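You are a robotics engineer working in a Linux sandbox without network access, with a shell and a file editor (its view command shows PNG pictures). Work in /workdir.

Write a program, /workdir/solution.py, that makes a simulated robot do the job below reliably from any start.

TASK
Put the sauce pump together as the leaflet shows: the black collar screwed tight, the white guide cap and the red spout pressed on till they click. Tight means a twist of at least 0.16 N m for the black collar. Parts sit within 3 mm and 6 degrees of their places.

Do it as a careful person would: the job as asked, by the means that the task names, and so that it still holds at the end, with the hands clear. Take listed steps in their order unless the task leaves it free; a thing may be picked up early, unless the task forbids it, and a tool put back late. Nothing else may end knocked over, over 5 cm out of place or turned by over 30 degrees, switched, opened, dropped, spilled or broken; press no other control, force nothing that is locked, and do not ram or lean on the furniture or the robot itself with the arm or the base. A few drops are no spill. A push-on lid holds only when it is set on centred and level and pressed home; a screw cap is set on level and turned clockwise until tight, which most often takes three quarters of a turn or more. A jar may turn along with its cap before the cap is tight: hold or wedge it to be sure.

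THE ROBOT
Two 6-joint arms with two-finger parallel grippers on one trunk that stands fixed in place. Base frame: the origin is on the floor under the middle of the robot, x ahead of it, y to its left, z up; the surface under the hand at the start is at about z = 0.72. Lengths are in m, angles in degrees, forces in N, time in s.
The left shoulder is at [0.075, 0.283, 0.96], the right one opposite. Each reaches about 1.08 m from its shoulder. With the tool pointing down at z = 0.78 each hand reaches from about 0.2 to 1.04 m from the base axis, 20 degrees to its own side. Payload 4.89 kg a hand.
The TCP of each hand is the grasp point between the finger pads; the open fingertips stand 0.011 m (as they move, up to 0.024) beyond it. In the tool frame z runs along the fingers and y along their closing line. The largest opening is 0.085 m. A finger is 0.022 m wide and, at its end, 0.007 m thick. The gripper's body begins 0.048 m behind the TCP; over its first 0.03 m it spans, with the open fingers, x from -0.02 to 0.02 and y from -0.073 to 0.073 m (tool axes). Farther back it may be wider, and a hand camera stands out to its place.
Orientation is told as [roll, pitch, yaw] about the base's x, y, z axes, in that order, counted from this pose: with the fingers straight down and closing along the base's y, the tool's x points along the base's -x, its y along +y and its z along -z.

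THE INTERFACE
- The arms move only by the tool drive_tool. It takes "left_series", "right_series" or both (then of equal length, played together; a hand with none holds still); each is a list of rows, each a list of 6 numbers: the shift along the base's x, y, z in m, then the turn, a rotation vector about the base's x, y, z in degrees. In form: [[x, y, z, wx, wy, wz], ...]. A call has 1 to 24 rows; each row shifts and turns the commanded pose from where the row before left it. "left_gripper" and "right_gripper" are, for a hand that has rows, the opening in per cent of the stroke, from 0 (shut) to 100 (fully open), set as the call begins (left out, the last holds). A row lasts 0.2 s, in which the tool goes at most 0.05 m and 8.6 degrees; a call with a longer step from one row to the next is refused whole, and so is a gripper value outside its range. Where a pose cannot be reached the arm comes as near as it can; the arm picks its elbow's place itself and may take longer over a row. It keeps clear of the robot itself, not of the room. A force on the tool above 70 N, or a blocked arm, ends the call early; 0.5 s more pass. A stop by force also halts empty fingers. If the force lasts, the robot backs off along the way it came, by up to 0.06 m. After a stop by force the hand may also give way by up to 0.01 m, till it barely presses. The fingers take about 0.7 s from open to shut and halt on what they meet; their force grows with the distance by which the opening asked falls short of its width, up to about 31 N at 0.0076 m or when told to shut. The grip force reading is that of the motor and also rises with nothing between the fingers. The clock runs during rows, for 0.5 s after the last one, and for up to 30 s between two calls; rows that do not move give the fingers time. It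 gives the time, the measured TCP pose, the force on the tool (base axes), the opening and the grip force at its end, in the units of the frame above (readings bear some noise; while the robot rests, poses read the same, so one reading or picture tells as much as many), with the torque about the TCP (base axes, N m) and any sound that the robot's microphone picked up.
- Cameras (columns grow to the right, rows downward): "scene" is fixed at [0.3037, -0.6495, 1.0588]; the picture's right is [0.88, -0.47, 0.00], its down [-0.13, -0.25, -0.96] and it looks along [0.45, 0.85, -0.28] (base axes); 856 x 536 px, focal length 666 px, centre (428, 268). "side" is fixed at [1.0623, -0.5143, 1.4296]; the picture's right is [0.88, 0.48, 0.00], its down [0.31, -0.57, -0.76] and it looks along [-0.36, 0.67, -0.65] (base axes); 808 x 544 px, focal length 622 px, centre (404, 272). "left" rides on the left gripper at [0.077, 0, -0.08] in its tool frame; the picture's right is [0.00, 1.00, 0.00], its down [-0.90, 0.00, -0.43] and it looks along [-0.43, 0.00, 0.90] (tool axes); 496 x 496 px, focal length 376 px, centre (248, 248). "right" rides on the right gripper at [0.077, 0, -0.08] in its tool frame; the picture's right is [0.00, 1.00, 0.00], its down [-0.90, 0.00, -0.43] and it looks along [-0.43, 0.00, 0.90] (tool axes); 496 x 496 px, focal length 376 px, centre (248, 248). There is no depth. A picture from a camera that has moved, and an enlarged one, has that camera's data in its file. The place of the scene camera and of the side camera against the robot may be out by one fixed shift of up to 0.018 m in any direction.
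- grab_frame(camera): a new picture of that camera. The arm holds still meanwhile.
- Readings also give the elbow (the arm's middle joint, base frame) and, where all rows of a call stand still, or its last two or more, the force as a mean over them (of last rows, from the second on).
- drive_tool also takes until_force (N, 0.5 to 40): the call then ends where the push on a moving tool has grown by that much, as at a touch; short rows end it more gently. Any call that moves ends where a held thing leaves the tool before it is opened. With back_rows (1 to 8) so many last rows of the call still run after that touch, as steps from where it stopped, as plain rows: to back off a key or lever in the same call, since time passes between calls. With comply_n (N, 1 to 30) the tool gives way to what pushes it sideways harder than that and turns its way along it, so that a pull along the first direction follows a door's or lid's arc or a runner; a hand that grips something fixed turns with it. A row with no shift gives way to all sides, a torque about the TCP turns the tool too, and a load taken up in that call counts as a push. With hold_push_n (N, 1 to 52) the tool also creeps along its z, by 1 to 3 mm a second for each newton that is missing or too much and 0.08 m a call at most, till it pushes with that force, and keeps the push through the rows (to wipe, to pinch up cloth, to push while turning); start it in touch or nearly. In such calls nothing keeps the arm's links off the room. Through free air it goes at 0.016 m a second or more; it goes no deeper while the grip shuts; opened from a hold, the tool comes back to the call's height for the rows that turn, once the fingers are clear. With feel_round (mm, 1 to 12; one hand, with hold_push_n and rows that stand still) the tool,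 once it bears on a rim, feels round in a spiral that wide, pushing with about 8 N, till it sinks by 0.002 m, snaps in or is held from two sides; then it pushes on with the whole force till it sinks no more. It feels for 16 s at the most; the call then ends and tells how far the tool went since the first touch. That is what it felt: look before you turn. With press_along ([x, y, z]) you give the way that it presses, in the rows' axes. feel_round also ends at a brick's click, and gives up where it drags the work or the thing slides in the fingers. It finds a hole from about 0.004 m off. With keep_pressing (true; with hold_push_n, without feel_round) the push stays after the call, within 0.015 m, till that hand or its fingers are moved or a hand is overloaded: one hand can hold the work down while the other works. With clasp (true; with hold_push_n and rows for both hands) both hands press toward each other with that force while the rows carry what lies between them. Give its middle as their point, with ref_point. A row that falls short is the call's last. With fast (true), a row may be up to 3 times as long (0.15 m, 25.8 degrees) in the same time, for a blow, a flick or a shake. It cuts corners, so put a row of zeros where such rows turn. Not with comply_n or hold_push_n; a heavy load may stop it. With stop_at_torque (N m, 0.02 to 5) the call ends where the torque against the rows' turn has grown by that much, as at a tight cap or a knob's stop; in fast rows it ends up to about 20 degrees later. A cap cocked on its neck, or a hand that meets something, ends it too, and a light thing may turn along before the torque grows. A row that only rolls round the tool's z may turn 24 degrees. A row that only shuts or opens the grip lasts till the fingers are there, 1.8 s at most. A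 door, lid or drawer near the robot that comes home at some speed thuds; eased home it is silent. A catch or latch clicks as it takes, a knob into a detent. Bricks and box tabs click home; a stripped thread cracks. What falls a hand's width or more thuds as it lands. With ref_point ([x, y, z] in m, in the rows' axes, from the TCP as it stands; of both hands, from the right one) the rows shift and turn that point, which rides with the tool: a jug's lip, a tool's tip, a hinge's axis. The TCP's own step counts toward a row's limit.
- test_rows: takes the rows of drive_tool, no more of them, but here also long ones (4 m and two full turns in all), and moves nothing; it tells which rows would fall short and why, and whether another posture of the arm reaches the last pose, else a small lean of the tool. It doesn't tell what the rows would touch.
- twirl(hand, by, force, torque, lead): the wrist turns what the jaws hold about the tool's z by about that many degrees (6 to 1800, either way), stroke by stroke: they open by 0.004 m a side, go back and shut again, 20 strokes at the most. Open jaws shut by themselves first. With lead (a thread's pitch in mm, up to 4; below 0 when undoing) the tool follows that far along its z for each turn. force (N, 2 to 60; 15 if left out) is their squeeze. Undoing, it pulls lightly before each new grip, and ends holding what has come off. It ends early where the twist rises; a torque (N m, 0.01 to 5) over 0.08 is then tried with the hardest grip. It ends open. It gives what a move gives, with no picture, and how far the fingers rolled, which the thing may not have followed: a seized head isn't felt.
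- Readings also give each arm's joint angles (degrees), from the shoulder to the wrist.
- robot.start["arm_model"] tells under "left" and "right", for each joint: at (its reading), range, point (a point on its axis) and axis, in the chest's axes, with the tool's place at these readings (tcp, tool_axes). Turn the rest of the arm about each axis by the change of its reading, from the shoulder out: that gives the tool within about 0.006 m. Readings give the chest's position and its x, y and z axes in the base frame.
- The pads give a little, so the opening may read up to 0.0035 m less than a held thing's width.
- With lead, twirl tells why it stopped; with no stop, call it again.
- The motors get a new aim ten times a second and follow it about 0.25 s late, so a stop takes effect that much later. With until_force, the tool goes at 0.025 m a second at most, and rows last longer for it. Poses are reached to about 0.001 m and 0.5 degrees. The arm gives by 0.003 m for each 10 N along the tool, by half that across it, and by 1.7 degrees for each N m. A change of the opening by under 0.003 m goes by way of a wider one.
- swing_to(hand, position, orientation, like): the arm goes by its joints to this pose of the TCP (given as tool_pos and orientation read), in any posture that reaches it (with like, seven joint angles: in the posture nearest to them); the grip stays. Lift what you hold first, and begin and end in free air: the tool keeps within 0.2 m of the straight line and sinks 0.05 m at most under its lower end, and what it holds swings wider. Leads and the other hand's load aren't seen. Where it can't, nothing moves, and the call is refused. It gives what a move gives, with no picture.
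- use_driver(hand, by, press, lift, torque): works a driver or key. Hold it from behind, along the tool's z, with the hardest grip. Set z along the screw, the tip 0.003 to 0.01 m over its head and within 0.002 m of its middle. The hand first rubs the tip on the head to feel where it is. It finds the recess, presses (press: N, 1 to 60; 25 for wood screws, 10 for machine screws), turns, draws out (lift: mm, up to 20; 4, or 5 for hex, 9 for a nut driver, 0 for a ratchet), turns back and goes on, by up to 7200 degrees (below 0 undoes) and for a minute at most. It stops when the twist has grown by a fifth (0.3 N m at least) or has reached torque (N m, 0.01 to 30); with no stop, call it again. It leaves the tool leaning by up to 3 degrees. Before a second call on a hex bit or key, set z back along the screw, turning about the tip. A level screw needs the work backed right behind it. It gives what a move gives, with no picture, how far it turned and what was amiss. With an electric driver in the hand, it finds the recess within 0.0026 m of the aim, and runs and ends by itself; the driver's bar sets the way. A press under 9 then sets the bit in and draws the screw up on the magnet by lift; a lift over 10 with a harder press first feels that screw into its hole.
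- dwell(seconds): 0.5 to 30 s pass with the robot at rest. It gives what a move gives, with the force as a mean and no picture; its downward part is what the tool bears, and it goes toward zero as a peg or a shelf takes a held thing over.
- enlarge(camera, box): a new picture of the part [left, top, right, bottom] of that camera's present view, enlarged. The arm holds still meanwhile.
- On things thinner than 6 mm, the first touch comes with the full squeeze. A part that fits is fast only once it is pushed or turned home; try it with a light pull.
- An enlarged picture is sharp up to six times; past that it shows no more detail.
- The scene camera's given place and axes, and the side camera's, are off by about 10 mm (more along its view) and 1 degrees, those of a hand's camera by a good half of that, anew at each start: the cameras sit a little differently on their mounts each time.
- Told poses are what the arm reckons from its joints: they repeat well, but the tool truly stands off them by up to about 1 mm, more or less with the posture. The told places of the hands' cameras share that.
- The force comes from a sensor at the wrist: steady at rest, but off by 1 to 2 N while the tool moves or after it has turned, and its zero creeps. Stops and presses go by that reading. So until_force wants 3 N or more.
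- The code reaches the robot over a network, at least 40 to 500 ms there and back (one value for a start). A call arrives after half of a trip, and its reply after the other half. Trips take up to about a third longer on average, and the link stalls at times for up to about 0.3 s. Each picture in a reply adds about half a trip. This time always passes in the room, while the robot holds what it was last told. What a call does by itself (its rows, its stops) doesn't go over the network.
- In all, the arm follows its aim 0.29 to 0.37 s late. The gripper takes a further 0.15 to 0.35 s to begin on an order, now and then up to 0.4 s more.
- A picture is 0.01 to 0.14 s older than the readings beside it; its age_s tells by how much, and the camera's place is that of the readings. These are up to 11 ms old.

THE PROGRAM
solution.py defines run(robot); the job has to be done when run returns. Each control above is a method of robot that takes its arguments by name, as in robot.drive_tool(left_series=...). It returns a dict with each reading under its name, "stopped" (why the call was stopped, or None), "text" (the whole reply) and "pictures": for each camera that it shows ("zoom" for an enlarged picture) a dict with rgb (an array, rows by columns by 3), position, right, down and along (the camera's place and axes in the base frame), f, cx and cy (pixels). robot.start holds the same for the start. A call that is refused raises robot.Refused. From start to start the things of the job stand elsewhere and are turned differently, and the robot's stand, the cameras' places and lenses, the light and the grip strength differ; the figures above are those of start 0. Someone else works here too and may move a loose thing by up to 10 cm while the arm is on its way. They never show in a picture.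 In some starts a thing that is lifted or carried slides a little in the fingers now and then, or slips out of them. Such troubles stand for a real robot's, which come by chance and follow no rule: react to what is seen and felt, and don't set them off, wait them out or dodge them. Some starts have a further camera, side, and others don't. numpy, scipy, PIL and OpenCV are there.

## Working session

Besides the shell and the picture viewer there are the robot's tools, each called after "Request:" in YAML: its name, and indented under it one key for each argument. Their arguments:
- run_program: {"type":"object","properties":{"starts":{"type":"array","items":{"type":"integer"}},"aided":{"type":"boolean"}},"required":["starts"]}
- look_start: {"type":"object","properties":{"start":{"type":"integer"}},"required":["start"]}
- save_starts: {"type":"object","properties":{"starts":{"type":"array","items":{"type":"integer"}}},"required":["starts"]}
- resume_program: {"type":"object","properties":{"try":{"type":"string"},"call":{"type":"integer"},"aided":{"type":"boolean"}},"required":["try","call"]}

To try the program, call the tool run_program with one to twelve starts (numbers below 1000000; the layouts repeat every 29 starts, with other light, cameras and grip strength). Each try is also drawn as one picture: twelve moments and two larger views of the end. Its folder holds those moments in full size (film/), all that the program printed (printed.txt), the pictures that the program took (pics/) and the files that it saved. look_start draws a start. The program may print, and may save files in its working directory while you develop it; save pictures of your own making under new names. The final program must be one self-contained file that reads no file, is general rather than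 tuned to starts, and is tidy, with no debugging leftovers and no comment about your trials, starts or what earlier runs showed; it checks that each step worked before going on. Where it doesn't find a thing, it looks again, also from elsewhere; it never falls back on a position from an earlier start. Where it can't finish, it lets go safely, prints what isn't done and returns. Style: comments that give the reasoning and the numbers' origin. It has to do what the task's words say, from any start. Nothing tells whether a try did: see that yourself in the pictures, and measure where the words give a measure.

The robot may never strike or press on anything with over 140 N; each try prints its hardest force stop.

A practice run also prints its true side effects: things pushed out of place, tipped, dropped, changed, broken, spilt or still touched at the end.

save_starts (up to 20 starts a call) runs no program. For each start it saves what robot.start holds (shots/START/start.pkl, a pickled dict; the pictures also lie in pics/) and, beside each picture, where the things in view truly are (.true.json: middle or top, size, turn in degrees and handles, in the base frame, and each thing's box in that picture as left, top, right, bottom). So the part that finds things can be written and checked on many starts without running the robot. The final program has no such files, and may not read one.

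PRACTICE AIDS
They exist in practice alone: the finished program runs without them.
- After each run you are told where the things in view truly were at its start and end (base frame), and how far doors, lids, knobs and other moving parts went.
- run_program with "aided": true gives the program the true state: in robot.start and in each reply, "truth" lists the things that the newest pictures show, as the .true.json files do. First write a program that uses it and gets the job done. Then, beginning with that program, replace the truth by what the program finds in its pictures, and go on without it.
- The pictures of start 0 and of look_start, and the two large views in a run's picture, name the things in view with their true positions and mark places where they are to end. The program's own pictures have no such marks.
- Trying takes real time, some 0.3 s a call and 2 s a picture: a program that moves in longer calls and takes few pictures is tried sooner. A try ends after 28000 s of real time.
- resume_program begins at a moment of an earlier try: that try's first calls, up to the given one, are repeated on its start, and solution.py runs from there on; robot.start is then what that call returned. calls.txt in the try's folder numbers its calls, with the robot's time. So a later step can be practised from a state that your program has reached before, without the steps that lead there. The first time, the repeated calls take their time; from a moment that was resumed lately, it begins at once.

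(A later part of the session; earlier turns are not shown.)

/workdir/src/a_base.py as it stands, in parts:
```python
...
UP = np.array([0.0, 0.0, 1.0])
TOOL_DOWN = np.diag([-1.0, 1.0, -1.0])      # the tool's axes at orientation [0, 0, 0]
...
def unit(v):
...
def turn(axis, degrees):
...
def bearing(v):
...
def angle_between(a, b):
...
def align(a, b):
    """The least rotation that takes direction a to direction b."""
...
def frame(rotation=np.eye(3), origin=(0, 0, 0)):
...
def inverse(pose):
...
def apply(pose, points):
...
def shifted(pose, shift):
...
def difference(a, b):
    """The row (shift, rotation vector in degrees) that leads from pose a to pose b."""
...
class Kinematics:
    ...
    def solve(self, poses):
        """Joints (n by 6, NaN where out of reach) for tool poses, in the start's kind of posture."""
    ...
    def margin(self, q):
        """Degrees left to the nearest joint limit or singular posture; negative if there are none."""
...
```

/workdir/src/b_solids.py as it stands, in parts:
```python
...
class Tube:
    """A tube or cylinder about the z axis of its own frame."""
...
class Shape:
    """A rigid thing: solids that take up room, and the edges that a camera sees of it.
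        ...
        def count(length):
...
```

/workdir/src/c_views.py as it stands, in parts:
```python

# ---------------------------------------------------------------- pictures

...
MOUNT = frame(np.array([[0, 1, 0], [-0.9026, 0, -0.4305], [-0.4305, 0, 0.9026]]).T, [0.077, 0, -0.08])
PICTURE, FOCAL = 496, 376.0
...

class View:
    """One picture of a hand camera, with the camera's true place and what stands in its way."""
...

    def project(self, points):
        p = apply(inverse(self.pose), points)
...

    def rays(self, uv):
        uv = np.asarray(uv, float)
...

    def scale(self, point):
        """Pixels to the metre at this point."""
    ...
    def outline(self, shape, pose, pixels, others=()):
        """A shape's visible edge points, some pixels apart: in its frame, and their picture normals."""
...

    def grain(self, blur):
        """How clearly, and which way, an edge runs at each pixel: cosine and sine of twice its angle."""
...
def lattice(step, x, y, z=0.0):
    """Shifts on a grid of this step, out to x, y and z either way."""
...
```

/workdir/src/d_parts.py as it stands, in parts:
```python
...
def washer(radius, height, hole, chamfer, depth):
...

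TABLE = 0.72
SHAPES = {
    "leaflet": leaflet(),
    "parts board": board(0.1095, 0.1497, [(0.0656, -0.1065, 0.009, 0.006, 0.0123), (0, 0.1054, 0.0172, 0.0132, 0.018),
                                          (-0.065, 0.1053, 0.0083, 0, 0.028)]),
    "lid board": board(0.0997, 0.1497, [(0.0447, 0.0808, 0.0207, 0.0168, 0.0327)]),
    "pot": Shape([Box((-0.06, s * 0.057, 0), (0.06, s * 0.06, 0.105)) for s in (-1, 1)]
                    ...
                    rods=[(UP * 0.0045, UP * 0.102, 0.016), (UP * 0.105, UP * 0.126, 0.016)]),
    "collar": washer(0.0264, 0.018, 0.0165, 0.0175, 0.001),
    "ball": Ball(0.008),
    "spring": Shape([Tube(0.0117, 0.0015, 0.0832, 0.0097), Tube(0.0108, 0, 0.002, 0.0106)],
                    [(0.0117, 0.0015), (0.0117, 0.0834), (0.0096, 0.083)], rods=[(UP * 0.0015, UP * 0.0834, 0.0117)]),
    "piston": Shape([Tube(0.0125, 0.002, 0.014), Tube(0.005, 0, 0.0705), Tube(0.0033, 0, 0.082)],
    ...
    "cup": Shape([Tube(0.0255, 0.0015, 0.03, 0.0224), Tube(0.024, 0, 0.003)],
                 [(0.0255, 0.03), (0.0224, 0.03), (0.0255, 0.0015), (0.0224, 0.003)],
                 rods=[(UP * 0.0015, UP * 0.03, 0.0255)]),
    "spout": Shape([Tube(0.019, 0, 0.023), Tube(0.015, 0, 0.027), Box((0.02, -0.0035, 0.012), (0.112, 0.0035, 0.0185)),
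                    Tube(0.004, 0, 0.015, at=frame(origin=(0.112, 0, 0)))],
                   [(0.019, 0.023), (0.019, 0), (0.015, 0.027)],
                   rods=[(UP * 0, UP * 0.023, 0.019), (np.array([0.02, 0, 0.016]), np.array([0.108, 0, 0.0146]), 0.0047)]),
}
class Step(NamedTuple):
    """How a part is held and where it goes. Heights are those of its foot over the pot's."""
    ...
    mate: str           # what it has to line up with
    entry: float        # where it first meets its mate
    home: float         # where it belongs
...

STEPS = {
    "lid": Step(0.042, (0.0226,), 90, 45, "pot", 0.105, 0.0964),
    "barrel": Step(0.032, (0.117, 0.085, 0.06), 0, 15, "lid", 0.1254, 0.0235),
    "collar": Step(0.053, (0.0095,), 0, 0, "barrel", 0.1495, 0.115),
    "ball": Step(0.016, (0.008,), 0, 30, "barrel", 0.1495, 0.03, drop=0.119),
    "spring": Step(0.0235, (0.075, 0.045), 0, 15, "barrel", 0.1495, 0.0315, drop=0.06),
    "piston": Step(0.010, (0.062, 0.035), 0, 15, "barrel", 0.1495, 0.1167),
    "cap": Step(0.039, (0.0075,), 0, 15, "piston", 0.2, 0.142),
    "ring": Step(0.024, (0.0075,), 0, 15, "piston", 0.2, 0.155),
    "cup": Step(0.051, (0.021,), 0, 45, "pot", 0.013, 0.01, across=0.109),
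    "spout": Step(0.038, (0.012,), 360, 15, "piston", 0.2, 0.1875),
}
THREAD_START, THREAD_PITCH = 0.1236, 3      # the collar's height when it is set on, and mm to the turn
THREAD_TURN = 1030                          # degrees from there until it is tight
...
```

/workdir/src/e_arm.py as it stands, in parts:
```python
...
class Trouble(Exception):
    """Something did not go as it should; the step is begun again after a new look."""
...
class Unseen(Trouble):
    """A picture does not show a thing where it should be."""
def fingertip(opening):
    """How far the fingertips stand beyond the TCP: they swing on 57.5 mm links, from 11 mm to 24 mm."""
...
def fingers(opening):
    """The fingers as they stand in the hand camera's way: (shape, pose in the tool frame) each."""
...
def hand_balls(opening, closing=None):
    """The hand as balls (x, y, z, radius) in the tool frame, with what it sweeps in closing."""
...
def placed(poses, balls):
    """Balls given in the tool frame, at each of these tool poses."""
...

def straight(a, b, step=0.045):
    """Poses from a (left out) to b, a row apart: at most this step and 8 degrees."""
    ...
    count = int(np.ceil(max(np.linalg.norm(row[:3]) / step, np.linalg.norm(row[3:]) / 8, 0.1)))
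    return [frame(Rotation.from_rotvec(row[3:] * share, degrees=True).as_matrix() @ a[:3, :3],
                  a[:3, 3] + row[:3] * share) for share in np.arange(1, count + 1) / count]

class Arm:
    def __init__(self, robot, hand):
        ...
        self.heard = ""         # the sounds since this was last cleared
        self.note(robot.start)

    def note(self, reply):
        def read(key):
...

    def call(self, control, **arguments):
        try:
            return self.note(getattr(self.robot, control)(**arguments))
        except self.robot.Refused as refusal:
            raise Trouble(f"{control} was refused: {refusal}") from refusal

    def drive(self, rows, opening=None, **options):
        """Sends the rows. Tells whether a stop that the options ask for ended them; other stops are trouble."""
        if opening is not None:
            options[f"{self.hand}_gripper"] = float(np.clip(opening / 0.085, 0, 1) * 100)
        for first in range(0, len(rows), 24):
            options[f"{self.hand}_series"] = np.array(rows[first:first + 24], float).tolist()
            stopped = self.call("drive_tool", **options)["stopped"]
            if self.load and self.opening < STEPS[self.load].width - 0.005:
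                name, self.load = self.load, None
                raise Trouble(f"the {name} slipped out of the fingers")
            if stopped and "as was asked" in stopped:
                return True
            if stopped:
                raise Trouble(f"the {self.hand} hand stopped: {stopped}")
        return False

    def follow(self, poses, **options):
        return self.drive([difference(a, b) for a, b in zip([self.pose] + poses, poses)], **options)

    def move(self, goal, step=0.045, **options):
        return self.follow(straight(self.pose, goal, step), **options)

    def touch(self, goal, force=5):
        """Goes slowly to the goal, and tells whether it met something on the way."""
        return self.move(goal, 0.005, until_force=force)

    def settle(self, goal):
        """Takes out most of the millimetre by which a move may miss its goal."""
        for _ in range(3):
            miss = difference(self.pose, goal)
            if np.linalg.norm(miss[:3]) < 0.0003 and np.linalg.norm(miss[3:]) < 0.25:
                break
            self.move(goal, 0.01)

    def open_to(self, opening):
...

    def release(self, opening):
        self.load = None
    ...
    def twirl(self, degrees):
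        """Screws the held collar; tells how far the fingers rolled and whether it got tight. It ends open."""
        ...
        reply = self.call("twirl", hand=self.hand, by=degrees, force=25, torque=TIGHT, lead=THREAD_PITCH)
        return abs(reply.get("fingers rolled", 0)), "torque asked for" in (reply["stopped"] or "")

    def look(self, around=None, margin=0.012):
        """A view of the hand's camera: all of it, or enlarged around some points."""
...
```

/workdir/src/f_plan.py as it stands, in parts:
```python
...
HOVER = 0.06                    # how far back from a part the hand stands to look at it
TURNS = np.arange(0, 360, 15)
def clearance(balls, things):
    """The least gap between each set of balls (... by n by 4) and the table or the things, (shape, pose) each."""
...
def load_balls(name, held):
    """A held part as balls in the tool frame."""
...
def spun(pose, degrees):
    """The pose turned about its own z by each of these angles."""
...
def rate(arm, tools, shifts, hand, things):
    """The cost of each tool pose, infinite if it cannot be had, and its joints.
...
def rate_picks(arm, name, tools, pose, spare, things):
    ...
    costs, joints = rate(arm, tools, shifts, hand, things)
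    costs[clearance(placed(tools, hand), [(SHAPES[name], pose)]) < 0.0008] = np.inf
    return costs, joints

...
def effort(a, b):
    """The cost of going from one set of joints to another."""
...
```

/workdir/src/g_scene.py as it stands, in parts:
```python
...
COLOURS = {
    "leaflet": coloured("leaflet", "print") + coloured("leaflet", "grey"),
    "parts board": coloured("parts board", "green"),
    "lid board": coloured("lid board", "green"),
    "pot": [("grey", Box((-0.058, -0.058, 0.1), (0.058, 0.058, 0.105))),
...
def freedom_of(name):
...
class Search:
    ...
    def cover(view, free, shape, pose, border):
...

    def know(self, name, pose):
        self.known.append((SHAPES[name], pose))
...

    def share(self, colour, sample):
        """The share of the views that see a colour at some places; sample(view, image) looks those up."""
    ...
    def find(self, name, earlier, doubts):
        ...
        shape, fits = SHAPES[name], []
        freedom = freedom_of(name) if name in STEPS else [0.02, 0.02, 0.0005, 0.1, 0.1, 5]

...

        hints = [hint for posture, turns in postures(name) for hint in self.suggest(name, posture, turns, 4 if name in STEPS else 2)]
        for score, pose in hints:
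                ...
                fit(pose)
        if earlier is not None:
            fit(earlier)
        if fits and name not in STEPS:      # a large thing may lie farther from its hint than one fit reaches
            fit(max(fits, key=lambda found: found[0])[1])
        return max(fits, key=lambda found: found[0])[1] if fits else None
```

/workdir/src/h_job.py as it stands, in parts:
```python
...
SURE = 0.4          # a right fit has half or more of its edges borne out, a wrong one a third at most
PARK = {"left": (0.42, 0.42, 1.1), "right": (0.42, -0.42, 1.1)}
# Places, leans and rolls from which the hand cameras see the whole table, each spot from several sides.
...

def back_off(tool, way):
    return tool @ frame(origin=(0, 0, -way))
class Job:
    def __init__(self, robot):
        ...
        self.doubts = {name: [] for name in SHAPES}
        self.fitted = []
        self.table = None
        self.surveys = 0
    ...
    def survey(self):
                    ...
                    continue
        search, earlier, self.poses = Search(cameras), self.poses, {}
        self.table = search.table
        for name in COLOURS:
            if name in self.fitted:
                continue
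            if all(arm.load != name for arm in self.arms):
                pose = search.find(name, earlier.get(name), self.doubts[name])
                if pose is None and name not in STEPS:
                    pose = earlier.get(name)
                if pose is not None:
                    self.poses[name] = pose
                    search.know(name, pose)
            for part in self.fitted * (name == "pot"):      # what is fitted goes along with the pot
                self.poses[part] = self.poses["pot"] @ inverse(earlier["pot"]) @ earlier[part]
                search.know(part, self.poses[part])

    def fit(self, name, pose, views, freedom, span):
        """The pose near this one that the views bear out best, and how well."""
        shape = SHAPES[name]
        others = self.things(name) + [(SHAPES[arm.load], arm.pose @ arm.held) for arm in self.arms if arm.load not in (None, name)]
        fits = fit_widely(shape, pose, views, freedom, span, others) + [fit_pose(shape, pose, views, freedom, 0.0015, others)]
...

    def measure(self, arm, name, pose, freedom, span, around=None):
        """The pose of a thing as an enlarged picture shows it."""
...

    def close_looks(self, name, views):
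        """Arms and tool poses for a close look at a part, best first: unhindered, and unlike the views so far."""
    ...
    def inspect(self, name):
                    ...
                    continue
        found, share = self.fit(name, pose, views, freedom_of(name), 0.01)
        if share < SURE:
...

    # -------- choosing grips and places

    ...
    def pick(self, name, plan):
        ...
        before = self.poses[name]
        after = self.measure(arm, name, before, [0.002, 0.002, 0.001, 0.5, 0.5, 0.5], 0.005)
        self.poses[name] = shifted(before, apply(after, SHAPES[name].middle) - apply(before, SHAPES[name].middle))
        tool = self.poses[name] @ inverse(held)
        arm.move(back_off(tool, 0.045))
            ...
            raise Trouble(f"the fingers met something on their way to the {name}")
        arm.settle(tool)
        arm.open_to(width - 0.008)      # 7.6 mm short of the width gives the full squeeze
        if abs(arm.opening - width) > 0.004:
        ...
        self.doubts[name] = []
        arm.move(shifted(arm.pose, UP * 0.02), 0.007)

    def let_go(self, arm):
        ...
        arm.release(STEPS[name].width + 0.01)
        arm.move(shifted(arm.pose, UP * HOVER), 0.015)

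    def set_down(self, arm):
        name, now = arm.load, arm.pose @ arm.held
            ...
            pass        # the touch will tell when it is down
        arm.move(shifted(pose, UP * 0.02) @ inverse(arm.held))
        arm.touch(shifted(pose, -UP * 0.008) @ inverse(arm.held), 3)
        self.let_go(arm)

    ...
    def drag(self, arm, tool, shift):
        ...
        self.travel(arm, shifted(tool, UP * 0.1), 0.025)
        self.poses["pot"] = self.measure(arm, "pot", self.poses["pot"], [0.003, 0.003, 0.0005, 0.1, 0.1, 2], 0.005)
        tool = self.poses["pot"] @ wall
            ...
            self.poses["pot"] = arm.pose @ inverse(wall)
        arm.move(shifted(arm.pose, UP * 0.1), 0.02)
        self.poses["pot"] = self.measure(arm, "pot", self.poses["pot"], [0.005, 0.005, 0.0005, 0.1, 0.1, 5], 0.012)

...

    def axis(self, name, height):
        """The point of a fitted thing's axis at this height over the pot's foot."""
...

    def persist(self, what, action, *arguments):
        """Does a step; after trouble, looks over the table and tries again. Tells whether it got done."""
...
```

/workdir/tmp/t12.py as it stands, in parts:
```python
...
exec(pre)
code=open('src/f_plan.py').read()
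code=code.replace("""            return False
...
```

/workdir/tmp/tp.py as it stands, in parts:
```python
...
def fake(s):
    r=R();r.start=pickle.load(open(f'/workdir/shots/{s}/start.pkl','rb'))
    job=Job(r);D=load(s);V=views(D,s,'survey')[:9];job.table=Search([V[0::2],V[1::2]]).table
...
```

```bash
cd /workdir; python3 - <<'E'
import pickle,numpy as np
print({(round(p['f']),p['rgb'].shape[0],p['cx']) for s in range(20) for k,p in pickle.load(open(f'shots/{s}/start.pkl','rb'))['pictures'].items() if k in('left','right')})
def sub(p,a,b,n=1):
    s=open(p).read();assert s.count(a)>=1,(p,a);open(p,'w').write(s.replace(a,b) if n==0 else s.replace(a,b,n))
# ---- cameras
p='src/c_views.py';s=open(p).read()
i=s.index('class View:');j=s.index('    def project(self');k=s.index('    def grain(self')
body=s[j:k]
body=body[:body.index('    def rays(')]+body[body.index('    def scale('):]
s=s[:i]+'''class Camera:
    """A hand camera with its tool at some pose, and what on the hand stands in its way."""

    def __init__(self, tool, mount, blockers, f=FOCAL, centre=(PICTURE / 2, PICTURE / 2), size=(PICTURE, PICTURE)):
        self.tool, self.pose = tool, tool @ mount
        self.eye = self.pose[:3, 3]
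        self.f, self.centre, self.size = f, np.array(centre), np.array(size)
        self.blockers = [(shape, tool @ at) for shape, at in blockers]

'''+body+'''
class View(Camera):
    """One picture of a hand camera."""

    def __init__(self, picture, mount, blockers=()):
        axes = Rotation.from_matrix(np.array([picture[k] for k in ("right", "down", "along")]).T).as_matrix()
        self.rgb = picture["rgb"]
        super().__init__(frame(axes, picture["position"]) @ inverse(MOUNT), mount, blockers,
                         picture["f"], (picture["cx"], picture["cy"]), self.rgb.shape[1::-1])
        self.smooth = cv2.GaussianBlur(self.rgb.astype(np.float32) + 25, (0, 0), 0.9)
        self._grain = {}

'''+s[k:]
open(p,'w').write(s)
# ---- dims
p='src/d_parts.py'
sub(p,'''"collar": washer(0.0264, 0.018, 0.0165, 0.0175, 0.001),''','''"collar": Shape([Tube(0.0262, 0, 0.017, 0.0165), Tube(0.0262, 0, 0.018, 0.0175)],
                    [(0.0261, 0.018), (0.0175, 0.018), (0.0165, 0.017), (0.0264, 0.0005), (0.0175, 0)],
                    rods=[(UP * 0, UP * 0.018, 0.0264)]),''')
sub(p,'''Shape([Tube(0.0117, 0.0015, 0.0832, 0.0097), Tube(0.0108, 0, 0.002, 0.0106)],
                    [(0.0117, 0.0015), (0.0117, 0.0834), (0.0096, 0.083)], rods=[(UP * 0.0015, UP * 0.0834, 0.0117)]),''',
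'''Shape([Tube(0.0117, 0.0015, 0.0817, 0.0097), Tube(0.0108, 0, 0.002, 0.0106), Tube(0.0108, 0.08, 0.0835, 0.0106)],
                    [(0.0117, 0.0014), (0.0117, 0.0819), (0.0096, 0.0815)], rods=[(UP * 0.0014, UP * 0.0819, 0.0116)]),''')
sub(p,'''[(0.0255, 0.03), (0.0224, 0.03), (0.0255, 0.0015), (0.0224, 0.003)]''','''[(0.02543, 0.03), (0.02234, 0.03), (0.0254, 0.0015), (0.0224, 0.003)]''')
sub(p,'''[Tube(0.019, 0, 0.023), Tube(0.015, 0, 0.027),''','''[Tube(0.019, 0, 0.0224), Tube(0.015, 0, 0.0266),''')
sub(p,'''[(0.019, 0.023), (0.019, 0), (0.015, 0.027)],
                   rods=[(UP * 0, UP * 0.023, 0.019), (np.array([0.02, 0, 0.016]), np.array([0.108, 0, 0.0146]), 0.0047)]),''',
'''[(0.019, 0.0224), (0.019, 0), (0.015, 0.0266)],
                   rods=[(UP * 0, UP * 0.0224, 0.0189), (np.array([0.02, 0, 0.0155]), np.array([0.108, 0, 0.0147]), 0.0048)]),''')
sub(p,'''(0.117, 0.085, 0.06)''','''(0.117, 0.07, 0.05)''')
sub(p,'''Step(0.0235, (0.075, 0.045), 0, 15, "barrel", 0.1495, 0.0315, drop=0.06)''','''Step(0.0235, (0.065, 0.045), 0, 15, "barrel", 0.1495, 0.0315, drop=0.071)''')
sub(p,'''15, "piston", 0.2, 0.142)''','''15, "barrel", ROD_TIP, 0.142)''')
sub(p,'''15, "piston", 0.2, 0.155)''','''15, "cap", ROD_TIP, 0.155)''')
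sub(p,'''15, "piston", 0.2, 0.1875)''','''15, "cap", ROD_TIP, 0.1875)''')
sub(p,'''STEPS = {''','''ROD_TIP = 0.2
STEPS = {''')
sub(p,'''# where it first meets its mate''','''# where it first meets the pump''')
sub(p,'''THREAD_START, THREAD''','''CLICKING = ("cap", "spout")
THREAD_START, THREAD''')
# ---- arm
p='src/e_arm.py';s=open(p).read()
i=s.index('    def call(self');j=s.index('    def release(self')
s=s[:i]+'''    def call(self, control, **arguments):
        try:
            return self.note(getattr(self.robot, control)(**arguments))
        except self.robot.Refused as refusal:
            self.aim = self.pose
            raise Trouble(f"{control} was refused: {refusal}") from refusal

    def follow(self, poses, opening=None, **options):
        """Goes through poses a row apart. Tells whether a stop that the options ask for came; other stops are trouble."""
        if opening is not None:
            options[f"{self.hand}_gripper"] = float(np.clip(opening / 0.085, 0, 1) * 100)
        for first in range(0, len(poses), 24):
            way = [self.aim] + poses[first:first + 24]
            options[f"{self.hand}_series"] = [difference(a, b).tolist() for a, b in zip(way, way[1:])]
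            stopped = self.call("drive_tool", **options)["stopped"]
            # Rows count from the commanded pose, about which the joints stick and slip by half a
            # millimetre. Taking over only a fifth of each miss keeps that scatter out of the next move.
            miss = difference(way[-1], self.pose)
            lost = stopped or np.linalg.norm(miss[:3]) > 0.002 or np.linalg.norm(miss[3:]) > 0.5
            self.aim = self.pose if lost else between(way[-1], self.pose, 0.2)
            if self.load and self.opening < STEPS[self.load].width - 0.005:
                name, self.load = self.load, None
                raise Trouble(f"the {name} slipped out of the fingers")
            if stopped and "as was asked" in stopped:
                return True
            if stopped:
                raise Trouble(f"the {self.hand} hand stopped: {stopped}")
        return False

    def move(self, goal, step=0.045, **options):
        return self.follow(straight(self.aim, goal, step), **options)

    def lift(self, way, step=0.015):
        self.move(shifted(self.aim, UP * way), step)

    def touch(self, goal, force=5, step=0.005):
        """Goes slowly to the goal, and tells whether it met something on the way."""
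        return self.move(goal, step, until_force=force)

    def open_to(self, opening):
        self.follow([self.aim], opening)

'''+s[j:]
s=s.replace('''        self.note(robot.start)
''','''        self.note(robot.start)
        self.aim = self.pose    # the commanded pose
''')
s=s.replace('''        return abs(reply.get(''','''        self.aim = self.pose
        return abs(reply.get(''')
s=s.replace('''def straight(a, b''','''def between(a, b, share):
    row = difference(a, b) * share
    return frame(Rotation.from_rotvec(row[3:], degrees=True).as_matrix() @ a[:3, :3], a[:3, 3] + row[:3])


def straight(a, b''')
s=s.replace('''    return [frame(Rotation.from_rotvec(row[3:] * share, degrees=True).as_matrix() @ a[:3, :3],
                  a[:3, 3] + row[:3] * share) for share in np.arange(1, count + 1) / count]''','''    return [between(a, b, share) for share in np.arange(1, count + 1) / count]''')
s=s.replace('''    def look(self, around''','''    def preview(self, tool):
        """The camera as it would stand with the tool at this pose."""
        load = [(SHAPES[self.load], self.held)] if self.load else []
        return Camera(tool, self.mount, fingers(self.opening) + load)

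    def look(self, around''')
open(p,'w').write(s)
p='src/f_plan.py'
sub(p,'''    costs[clearance(placed(tools, hand), [(SHAPES[name], pose)]) < 0.0008] = np.inf
''','''    # The pads must meet nothing on the part that is wider than the place where they grip it.
    pad = np.c_[lattice(0.0022, 0.011, 0, 0.018) + (0, width / 2 + 0.002, fingertip(width) - 0.018), np.zeros(187)]
    if np.isfinite(costs).any():
        costs[clearance(placed(tools, np.vstack([hand, pad, pad * (1, -1, 1, 1)])), [(SHAPES[name], pose)]) < 0.0008] = np.inf
''')
E
cat tmp/r1.py; grep -n "\.rays\|on_level" src/*.py
```

```text
{(376, 496, 248.0)}
exec(open('tmp/dev.py').read())
cv2.setNumThreads(1)
def centre(n,p): return apply(p,{'pot':(.04,0,.0525),'spout':(.049,0,.0135),'leaflet':(0,.0965,.133)}.get(n,SHAPES[n].middle))
NV=int(os.environ.get('NV',10))
for s in map(int,sys.argv[1:]):
    D=load(s);V=[View(v['pic'],MOUNTS[s,v['hand']],fingers(.085)) for v in D['views'] if v['kind']=='survey'][:NV]
    T={NAMES[n]:t for n,t in D['truth'].items() if n in NAMES}
    t0=time.time();S=Search([V[0::2],V[1::2]]);P={};line=[]
    for n in COLOURS:
        t=time.time();fits=[(c,p,sh) for p,sh,c in S.find(n)];c,p,sh=fits[0];P[n]=p;S.know(n,p)
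        e=(centre(n,p)-T[n]['centre'])*1e3 if n in T else np.zeros(3)*np.nan
        tilt=angle_between(p[:3,2],UP)
        other=[f for f in fits[1:] if np.linalg.norm(centre(n,f[1])-centre(n,p))>.015]
        dy=wrap(bearing(p[:3,0])-bearing(truth_pose(T[n])[:3,0]),90 if n=='lid' else 360) if n in T and (n not in STEPS or STEPS[n].period) else 0
        bad=np.linalg.norm(e)>(8 if n not in STEPS else 7.5) or (n in T and abs(tilt-T[n]['tilt'])>25 and n!='ball') or abs(dy)>3
        if bad or sh<.4 or (other and other[0][0]+other[0][2]>c+sh-.15) or os.environ.get('ALL'): print('%2d %-11s col %.2f share %.2f next %s err'%(s,n,c,sh,'%.2f+%.2f'%(other[0][0],other[0][2]) if other else '   -     '),e.round(1),'tilt %.0f/%s dyaw %.1f %.1fs'%(tilt,T.get(n,{}).get('tilt'),dy,time.time()-t),'BAD' if bad else '')
    print(s,'total %.1f'%(time.time()-t0))
    pickle.dump(P,open(f'data/p{s}.pkl','wb'))
    if os.environ.get('SHOW'):
        th=[(SHAPES[n],p) for n,p in P.items()]
        mont([draw(v,th,1,4,th) for v in V]+[cv2.cvtColor(S.table*255,cv2.COLOR_GRAY2BGR)],'tmp/m1.png',4,490)
```

```bash
cd /workdir; python3 - <<'E'
p='src/h_job.py';s=open(p).read()
def cut(a,b,new):
    global s
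    i=s.index(a);j=s.index(b,i) if b else len(s);s=s[:i]+new+s[j:]
def sub(a,b):
    global s
    assert a in s,a
    s=s.replace(a,b)
sub('''PARK = {''','''# Where a part that has caught is tried next, in mm along and across the camera's view, which tells depth least well.
PECKS = [(0, 0), (-1, 0), (1, 0), (0, 0.8), (0, -0.8), (-2.2, 0), (2.2, 0), (0, 0)]
PARK = {''')
sub('''        self.fitted = []
''','''        self.lookouts = {}      # for each part offered to the pump: the arm, and a pose to look at it from
        self.fast = set()       # parts that have clicked or been screwed, and must not be pulled at
        self.fitted = []
''')
cut('''        search, earlier, self.poses''','''    def fit(self''','''        search, earlier, self.poses = Search(cameras), self.poses, {}
        self.table = search.table
        for name in COLOURS:
            if name not in {*self.fitted, *self.fast, *(arm.load for arm in self.arms)}:
                pose = search.find(name, earlier.get(name), self.doubts[name])
                if pose is None and name not in STEPS:
                    pose = earlier.get(name)
                if pose is not None:
                    self.poses[name] = pose
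                if pose is not None and name == "pot":
                    self.move_pump(pose)
                search.know(self.things())

    def move_pump(self, pot):
        """Sets the pot's pose. What is fitted goes along with it."""
        self.poses["pot"] = pot
        for name in {*self.fitted, *self.fast}:
            self.poses[name] = self.place(name, STEPS[name].home)

''')
cut('''    def measure(self''','''    def close_looks''','''    def measure(self, name, pose, views, freedom, span):
        found, share = self.fit(name, pose, views, freedom, span)
        if share < SURE:
            raise Unseen(f"the {name} is not where it was expected")
        return found

    def look_at(self, arm, name, pose, freedom, span):
        """The pose of a thing as an enlarged picture shows it."""
        return self.measure(name, pose, [arm.look(apply(pose, SHAPES[name].corners), span + 0.006)], freedom, span)

''')
cut('''        found, share = self.fit(name, pose, views, freedom_of''','''    # -------- choosing grips''','''        try:
            pose = self.measure(name, pose, views, freedom_of(name), 0.01)
        except Unseen:
            self.doubts[name].append(apply(pose, SHAPES[name].middle))
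            raise
        upright = self.upright(name, pose)
        self.poses[name] = pose if upright is None else self.fit(name, upright, views, level_freedom(name), 0.002)[0]

    def upright(self, name, pose):
        """A part that is nearly upright on the table or a board stands there exactly: that pose, or None."""
        corners = apply(pose, SHAPES[name].corners)
        over = np.c_[corners[:, :2], np.full(len(corners), TABLE + PLATE / 2), np.zeros(len(corners))]
        levels = TABLE + PLATE * (clearance(over[:, None], self.things(*STEPS)) < 0)
        level = levels[np.argmin(np.abs(levels - pose[2, 3]))]
        leaning = np.degrees(PLATE / np.ptp(SHAPES[name].corners[:, 0]))      # as it would on a board's edge
        if angle_between(pose[:3, 2], UP) < min(0.6 * leaning, 6) and abs(pose[2, 3] - level) < 0.005:
            return frame(turn(UP, bearing(pose[:3, 0])), np.r_[pose[:2, 3], level])
        return None

    def measure_load(self, arm):
        """Measures the held part; tells whether it has slid or swung in the fingers."""
        name, before = arm.load, arm.pose @ arm.held
        freedom = np.array([0.003, 0.003, 0.003, *[4 * (name != "ball")] * 2, 3 * bool(STEPS[name].period)])
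        try:
            pose = self.look_at(arm, name, before, freedom, 0.007)
        except Unseen:
            pose = self.look_at(arm, name, before, 3 * freedom, 0.018)
        arm.held = inverse(arm.pose) @ pose
        return np.linalg.norm(pose[:3, 3] - before[:3, 3]) > 0.003 or angle_between(pose[:3, 2], before[:3, 2]) > 3

    def measure_pump(self, arm):
        """Measures the pump in the very posture for fitting the held part, so that the arm's own error
        drops out. Returns how far the rod's tip leans aside, if the part goes over it."""
        step = STEPS[arm.load]
        pose, mouth = self.poses[step.mate], self.place(arm.load, step.entry)[:3, 3]
        around = np.vstack([apply(pose, SHAPES[step.mate].corners), mouth])
        views = [arm.look(np.clip(around, mouth - 0.08, mouth + 0.08), 0.012)]
        found = self.measure(step.mate, pose, views, level_freedom(step.mate), 0.005)
        self.move_pump(found @ inverse(pose) @ self.poses["pot"])
        if step.entry != ROD_TIP:
            return np.zeros(3)
        piston = self.poses["piston"]       # its short head lets the rod lean
        found = self.measure("piston", piston, views, [0.0005, 0.0005, 0, 3, 3, 0], 0.004)
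        return apply(found, UP * 0.08) - apply(piston, UP * 0.08)

''')
sub('''def back_off(''','''def level_freedom(name):
    """How far off the pose of a thing may be that stands level at a known height."""
    return [0.003, 0.003, 0, 0, 0, 2 * (name not in STEPS or STEPS[name].period > 0)]


def back_off(''')
sub('''        after = self.measure(arm, name, before, [0.002, 0.002, 0.001, 0.5, 0.5, 0.5], 0.005)
''','''        after = self.look_at(arm, name, before, [0.002, 0.002, 0.001 * (before[2, 2] < 0.9999), 0, 0, 0], 0.005)
''')
sub('''        self.poses[name] = shifted(before, apply(after, SHAPES[name].middle) - apply(before, SHAPES[name].middle))
''','')
sub("        after = self.look_at(","        self.poses[name] = self.look_at(")
sub("        arm.settle(tool)\n","")
sub('''        arm.move(shifted(arm.pose, UP * 0.02), 0.007)
''','''        arm.lift(0.02, 0.007)
        over = inverse(self.poses["pot"]) @ arm.pose @ arm.held
        if np.hypot(*over[:2, 3]) < 0.03:       # it was taken off the pump
            arm.lift(max(STEPS[name].entry + 0.02 - over[2, 3], 0))
''')
sub('''        arm.move(shifted(arm.pose, UP * HOVER), 0.015)

    def set_down''','''        arm.lift(HOVER)

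    def set_down''')
sub('''        arm.move(shifted(pose, UP * 0.02) @ inverse(arm.held))
        arm.touch(shifted(pose, -UP * 0.008) @ inverse(arm.held), 3)
''','''        if not arm.touch(shifted(pose, UP * 0.006) @ inverse(arm.held)):
            arm.touch(shifted(pose, -UP * 0.012) @ inverse(arm.held), 3.5, 0.0015)
''')
sub('''        self.poses["pot"] = self.measure(arm, "pot", self.poses["pot"], [0.003, 0.003, 0.0005, 0.1, 0.1, 2], 0.005)''','''        self.poses["pot"] = self.look_at(arm, "pot", self.poses["pot"], level_freedom("pot"), 0.005)''')
sub('''        arm.move(shifted(arm.pose, UP * 0.1), 0.02)
        self.poses["pot"] = self.measure(arm, "pot", self.poses["pot"], [0.005, 0.005, 0.0005, 0.1, 0.1, 5], 0.012)''','''        arm.lift(0.1)
        self.poses["pot"] = self.look_at(arm, "pot", self.poses["pot"], np.multiply(level_freedom("pot"), 2), 0.012)''')
cut('''    def axis(self''','''    def persist(''','''    def overlook(self, arm, tool):
        """The nearest pose to this one, going back from the camera's side, at which the held part hides little of its mate."""
        mate = STEPS[arm.load].mate
        tools = np.array([shifted(tool, -way * unit(tool[:3, 0] * (1, 1, 0))) for way in (0, 0.015, 0.03, 0.05, 0.07)])
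        hand = np.vstack([hand_balls(arm.opening), load_balls(arm.load, arm.held)])
        able = np.isfinite(rate(arm, tools, np.tile(-0.01 * UP, (len(tools), 1, 1)), hand, self.obstacles(arm))[0])
        seen = able * [len(arm.preview(tool).outline(SHAPES[mate], self.poses[mate], 2, self.things(mate))[0]) for tool in tools]
        return tools[np.argmax(seen >= 0.8 * seen.max())]

    def lower(self, arm, tool, depth):
        """Lowers the held part along tool(height); tells whether it has got to this depth."""
        name, step = arm.load, STEPS[arm.load]
        heights, end = [min(self.height(arm.pose @ arm.held), step.entry + LOOK)], depth - 0.004 * (not step.drop)
        while heights[-1] > end:
            # A stop takes effect 0.33 s late: at 1 mm a row that adds 5 N, which no part minds.
            ticklish = any(abs(heights[-1] - spot) < 0.009 for spot in (step.entry, step.entry - 0.015, depth))
            heights.append(max(heights[-1] - (0.001 if ticklish else 0.004), end))
        touched = arm.follow([tool(height) for height in heights], until_force=6)
        if name in CLICKING and "snap" not in arm.heard and self.height(arm.pose @ arm.held) < depth + 0.007:
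            arm.touch(shifted(arm.aim, -UP * 0.012), 12, 0.001)     # from 22 N on, the fingers would slide
        if name in CLICKING and "snap" in arm.heard:
            return True
        if not touched or self.height(arm.pose @ arm.held) > depth + 0.003:
            self.measure_load(arm)
        return self.height(arm.pose @ arm.held) < depth + (0.0015 if name in CLICKING else 0.003)

    def insert(self, arm):
        """Lines the held part up with the pump, lowers it into its place and lets go."""
        name, step = arm.load, STEPS[arm.load]
        depth = THREAD_START if name == "collar" else step.home + step.drop

        def tool(height):
            share = np.clip((height - step.entry + 0.04) / 0.025, 0, 1)     # a part on the rod draws it upright
            return shifted(self.place(name, height) @ spin, aside + share * lean) @ inverse(arm.held)

        aside = lean = np.zeros(3)
        for _ in range(3):
            pose = self.choose_place(arm, [self.place(name, depth)], step.period or 15, step.entry - depth + LOOK)
            spin = frame((inverse(self.place(name)) @ pose)[:3, :3])
            self.lookouts[name] = arm, inverse(self.poses["pot"]) @ shifted(tool(depth), UP * HOVER)
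            self.travel(arm, self.overlook(arm, tool(step.entry + LOOK)))
            if not self.measure_load(arm):
                break
        lean = self.measure_pump(arm)
        arm.move(tool(step.entry + LOOK))
        along = unit(arm.pose[:3, 0] * (1, 1, 0))
        for x, y in PECKS:
            aside, arm.heard = (x * along + y * np.cross(UP, along)) / 1000, ""
            if self.lower(arm, tool, depth):
                break
            arm.lift(0.006, 0.003)
        else:
            raise Trouble(f"the {name} does not go on")
        if name in CLICKING + ("collar",):
            self.fast.add(name)
        self.let_go(arm)

    def clasp_collar(self, arm, height):
        """Sets the open hand upright around the collar, whose foot is at this height."""
        width = STEPS["collar"].width
        axes = align(arm.aim[:3, 2], -UP) @ arm.aim[:3, :3]
        if arm.touch(frame(axes, self.place("collar", height + fingertip(width))[:3, 3]), opening=width + 0.013):
            raise Trouble("the fingers met something on their way to the collar")

    def screw(self):
        """Turns the collar until the twist has been reached twice running, each time with a new grip."""
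        arm, rolled, stops = self.go_to_lookout("collar"), 0, 0
        start = self.height(self.poses["collar"])
        while stops < 2:
            if rolled > 2.5 * THREAD_TURN:
                raise Trouble("the collar does not get tight")
            # The hand creeps up while it twirls, so it is set back every two strokes.
            self.clasp_collar(arm, max(start - rolled / 360 * THREAD_PITCH / 1000, STEPS["collar"].home))
            turned, tight = arm.twirl(60 if stops else 310)
            rolled, stops = rolled + max(turned, 30), (stops + 1) * tight
        arm.lift(HOVER)

    def go_to_lookout(self, name):
        arm, tool = self.lookouts[name]
        tool = self.poses["pot"] @ tool
        if STEPS[name].drop:        # the camera has to look straight down the barrel
            eye = self.place(name, STEPS[name].entry + 0.15)
            tools = spun(eye, TURNS) @ frame(TOOL_DOWN) @ frame(origin=-arm.mount[:3, 3])
            costs, joints = rate(arm, tools, np.tile(-0.01 * UP, (len(tools), 1, 1)), hand_balls(arm.opening), self.obstacles(arm))
            tool = tools[np.argmin(costs + effort(arm.joints, joints))]
        if np.linalg.norm(difference(arm.pose, tool)[:3]) > 0.015:
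            self.travel(arm, tool, max(arm.opening, STEPS[name].width + 0.01))
        return arm

    def check(self, name):
        """Looks whether a part that has been let go sits in its place."""
        if any(arm.load for arm in self.arms):
            return False
        arm, step = self.go_to_lookout(name), STEPS[name]
        home = self.place(name, step.home)
        around = apply(home, SHAPES[name].corners)
        around[:, 2] = np.maximum(around[:, 2], around[:, 2].max() - 0.05)
        freedom = [0.002, 0.002, 0.003, *[2 * (not step.drop)] * 2, 3 * bool(step.period)]
        try:
            self.poses[name] = self.measure(name, home, [arm.look(around, 0.012)], freedom, 0.008)
        except Unseen:
            return bool(step.drop)
        miss = difference(home, self.poses[name])
        return step.drop or np.linalg.norm(miss[:2]) < 0.003 and abs(miss[2]) < 0.003 and np.linalg.norm(miss[3:]) < 4

    def fit_part(self, name):
        # After trouble, a part that was being offered to the pump may have dropped into its place.
        if name not in self.fast and not (name in self.lookouts and self.check(name)):
            self.insert(self.fetch(name))
        if name == "collar":
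            self.screw()
        if not self.check(name):
            raise Trouble(f"the {name} does not sit right")
        self.fitted.append(name)
        self.move_pump(self.poses["pot"])

    # -------- the whole

    def withdraw(self):
        """Takes the hands straight up out of whatever they were at."""
        for arm in self.arms:
            way = [pose for pose in straight(arm.aim, shifted(arm.aim, UP * (TABLE + 0.28 - arm.aim[2, 3])), 0.015)
                   if pose[2, 3] > arm.aim[2, 3] and arm.kinematics.margin(arm.kinematics.solve(pose))[0] > 0]
            if way and not arm.load:
                arm.open_to(arm.opening + 0.008)
            arm.follow(way)

''')
open(p,'w').write(s)
p='src/e_arm.py';s=open(p).read()
sub('''    def touch(self, goal, force=5, step=0.005):''','''    def touch(self, goal, force=5, step=0.005, opening=None):''')
sub("return self.move(goal, step, until_force=force)","return self.move(goal, step, until_force=force, opening=opening)")
open(p,'w').write(s)
p='src/d_parts.py';s=open(p).read()
sub("TABLE = 0.72\n","TABLE = 0.72\nPLATE = 0.008       # the thickness of the boards and of the pot's foot plate\n")
open(p,'w').write(s)
p='src/g_scene.py';s=open(p).read()
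cut('''    def know(self''','''    def share(self''','''    def know(self, things):
        """Leaves these things out of the search from now on; only on the boards can others stand."""
        for shape, pose in things[len(self.known):]:
            if shape not in (SHAPES["parts board"], SHAPES["lid board"]):
                self.charts = {}
                for view, free in zip(self.views, self.free):
                    self.cover(view, free, shape, pose, 4)
        self.known = things

''')
sub("[0.02, 0.02, 0.0005, 0.1, 0.1, 5]","[0.02, 0.02, 0, 0, 0, 5]")
sub('''        hints = [hint''','''        if earlier is not None:
            fit(earlier)
            if fits and max(score for score, _ in fits) > 1.0:      # it plainly is where it was
                return max(fits, key=lambda found: found[0])[1]
        hints = [hint''')
sub('''        if earlier is not None:
            fit(earlier)
        if fits and name not''','''        if fits and name not''')
open(p,'w').write(s)
E
cat > tmp/r1.py <<'E'
exec(open('tmp/dev.py').read())
cv2.setNumThreads(1)
def centre(n,p): return apply(p,{'pot':(.04,0,.0525),'spout':(.049,0,.0135),'leaflet':(0,.0965,.133)}.get(n,SHAPES[n].middle))
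_fw=fit_widely;REC=[]
def fit_widely(*a):
    r=_fw(*a);REC.extend(r);return r
for s in map(int,sys.argv[1:]):
    D=load(s);V=views(D,s,'survey')[:9]
    T={NAMES[n]:t for n,t in D['truth'].items() if n in NAMES}
    t0=time.time();S=Search([V[0::2],V[1::2]]);P={};line=[]
    for n in COLOURS:
        REC.clear();p=S.find(n,None,[])
        if p is None: line.append(n+':NONE');continue
        sc=[(sh+S.suits(n,q),sh,np.linalg.norm(centre(n,q)-centre(n,p))) for q,sh in REC];P[n]=p;S.know([(SHAPES[k],q) for k,q in P.items()])
        e=np.linalg.norm(centre(n,p)-T[n]['centre'])*1e3 if n in T else 0
        line.append('%s %.1f/%.1f%s'%(n[:4],max(x[0] for x in sc if x[2]<.002),max([x[0] for x in sc if x[2]>.012]+[0]),' BAD%.0f'%e if e>7 else ''))
    print(s,' '.join(line),'%.0fs'%(time.time()-t0),flush=True)
E
export OMP_NUM_THREADS=1 OPENBLAS_NUM_THREADS=1; (python3 tmp/r1.py 0 1 2 3 4 5 > tmp/o1.txt 2>&1 &) ; python3 tmp/r1.py 6 7 8 9 13 14; cat tmp/o1.txt
```

```text
6 leaf 1.4/0.6 part 1.6/1.0 lid  1.3/0.6 pot 1.5/0.0 lid 1.7/0.0 spou 1.6/0.0 cup 1.4/0.0 ring 1.5/0.0 pist 1.2/0.7 barr 1.2/0.5 coll 1.4/0.0 cap 1.6/0.0 spri 1.3/0.8 ball 0.9/0.4 26s
7 leaf 1.2/0.9 part 1.6/1.0 lid  1.4/1.0 pot 1.5/0.0 lid 1.7/0.0 spou 1.7/0.0 cup 1.4/0.0 ring 1.6/0.0 pist 1.3/0.7 barr 1.2/0.6 coll 1.3/0.0 cap 1.6/0.0 spri 1.2/0.9 ball 0.9/0.0 26s
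8 leaf 1.3/0.5 part 1.6/1.1 lid  1.4/0.7 pot 1.6/0.0 lid 1.7/0.0 spou 1.7/0.0 cup 1.4/0.0 ring 1.6/0.0 pist 1.3/0.8 barr 1.4/0.6 coll 1.5/0.0 cap 1.3/0.0 spri 1.1/0.8 ball 0.8/0.0 27s
9 leaf 1.1/0.9 part 1.7/0.0 lid  1.4/1.0 pot 1.7/0.0 lid 1.8/0.0 spou 1.7/0.0 cup 1.4/0.0 ring 1.6/0.0 pist 1.2/0.8 barr 1.2/0.5 coll 1.4/0.0 cap 1.5/0.0 spri 1.1/0.8 ball 0.8/0.0 26s
13 leaf 1.0/0.5 part 1.7/0.0 lid  1.4/0.0 pot 1.5/0.0 lid 1.7/0.0 spou 1.7/0.0 cup 1.1/0.0 ring 1.5/0.0 pist 1.2/0.7 barr 1.5/0.0 coll 1.3/0.0 cap 1.4/0.0 spri 1.2/0.8 ball 0.9/0.7 23s
14 leaf 1.4/1.0 part 1.7/1.1 lid  1.4/1.1 pot 1.6/0.0 lid 1.7/0.0 spou 1.7/0.0 cup 1.5/0.0 ring 1.7/0.0 pist 1.4/0.9 barr 1.2/0.6 coll 1.2/0.0 cap 1.6/0.0 spri 1.0/0.6 ball 0.9/0.3 26s
0 leaf 1.4/0.0 part 1.7/1.2 lid  1.5/1.1 pot 1.6/0.9 lid 1.7/0.0 spou 1.7/0.0 cup 1.4/0.0 ring 1.6/0.0 pist 1.4/0.9 barr 1.4/0.6 coll 1.4/0.0 cap 1.6/0.0 spri 1.1/0.9 ball 0.7/0.6 BAD10 26s
1 leaf 1.2/0.5 part 1.6/1.2 lid  1.3/0.5 pot 1.6/0.0 lid 1.7/0.0 spou 1.7/0.0 cup 1.3/0.0 ring 1.5/0.0 pist 1.2/0.7 barr 1.2/0.6 coll 1.2/0.0 cap 1.5/0.0 spri 1.2/0.8 ball 0.9/0.3 27s
2 leaf 1.5/1.0 part 1.7/1.2 lid  1.5/1.1 pot 1.6/0.0 lid 1.8/0.0 spou 1.7/0.0 cup 1.4/0.0 ring 1.7/0.0 pist 1.4/0.7 barr 1.2/0.6 coll 1.5/0.0 cap 1.6/0.0 spri 1.0/0.2 ball 0.9/0.0 27s
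3 leaf 1.3/0.6 part 1.7/0.0 lid  1.4/0.0 pot 1.6/0.0 lid 1.7/0.0 spou 1.8/0.0 cup 1.5/0.0 ring 1.7/0.0 pist 1.1/0.7 barr 1.3/0.6 coll 1.3/0.0 cap 1.5/0.0 spri 1.0/0.9 ball 0.8/0.3 29s
4 leaf 1.2/0.9 part 1.7/1.0 lid  1.5/1.1 pot 1.6/0.0 lid 1.7/0.0 spou 1.7/0.0 cup 1.4/0.0 ring 1.4/0.0 pist 1.2/0.8 barr 1.1/0.8 coll 1.3/0.0 cap 1.4/0.0 spri 1.2/0.8 ball 0.8/0.6 26s
```

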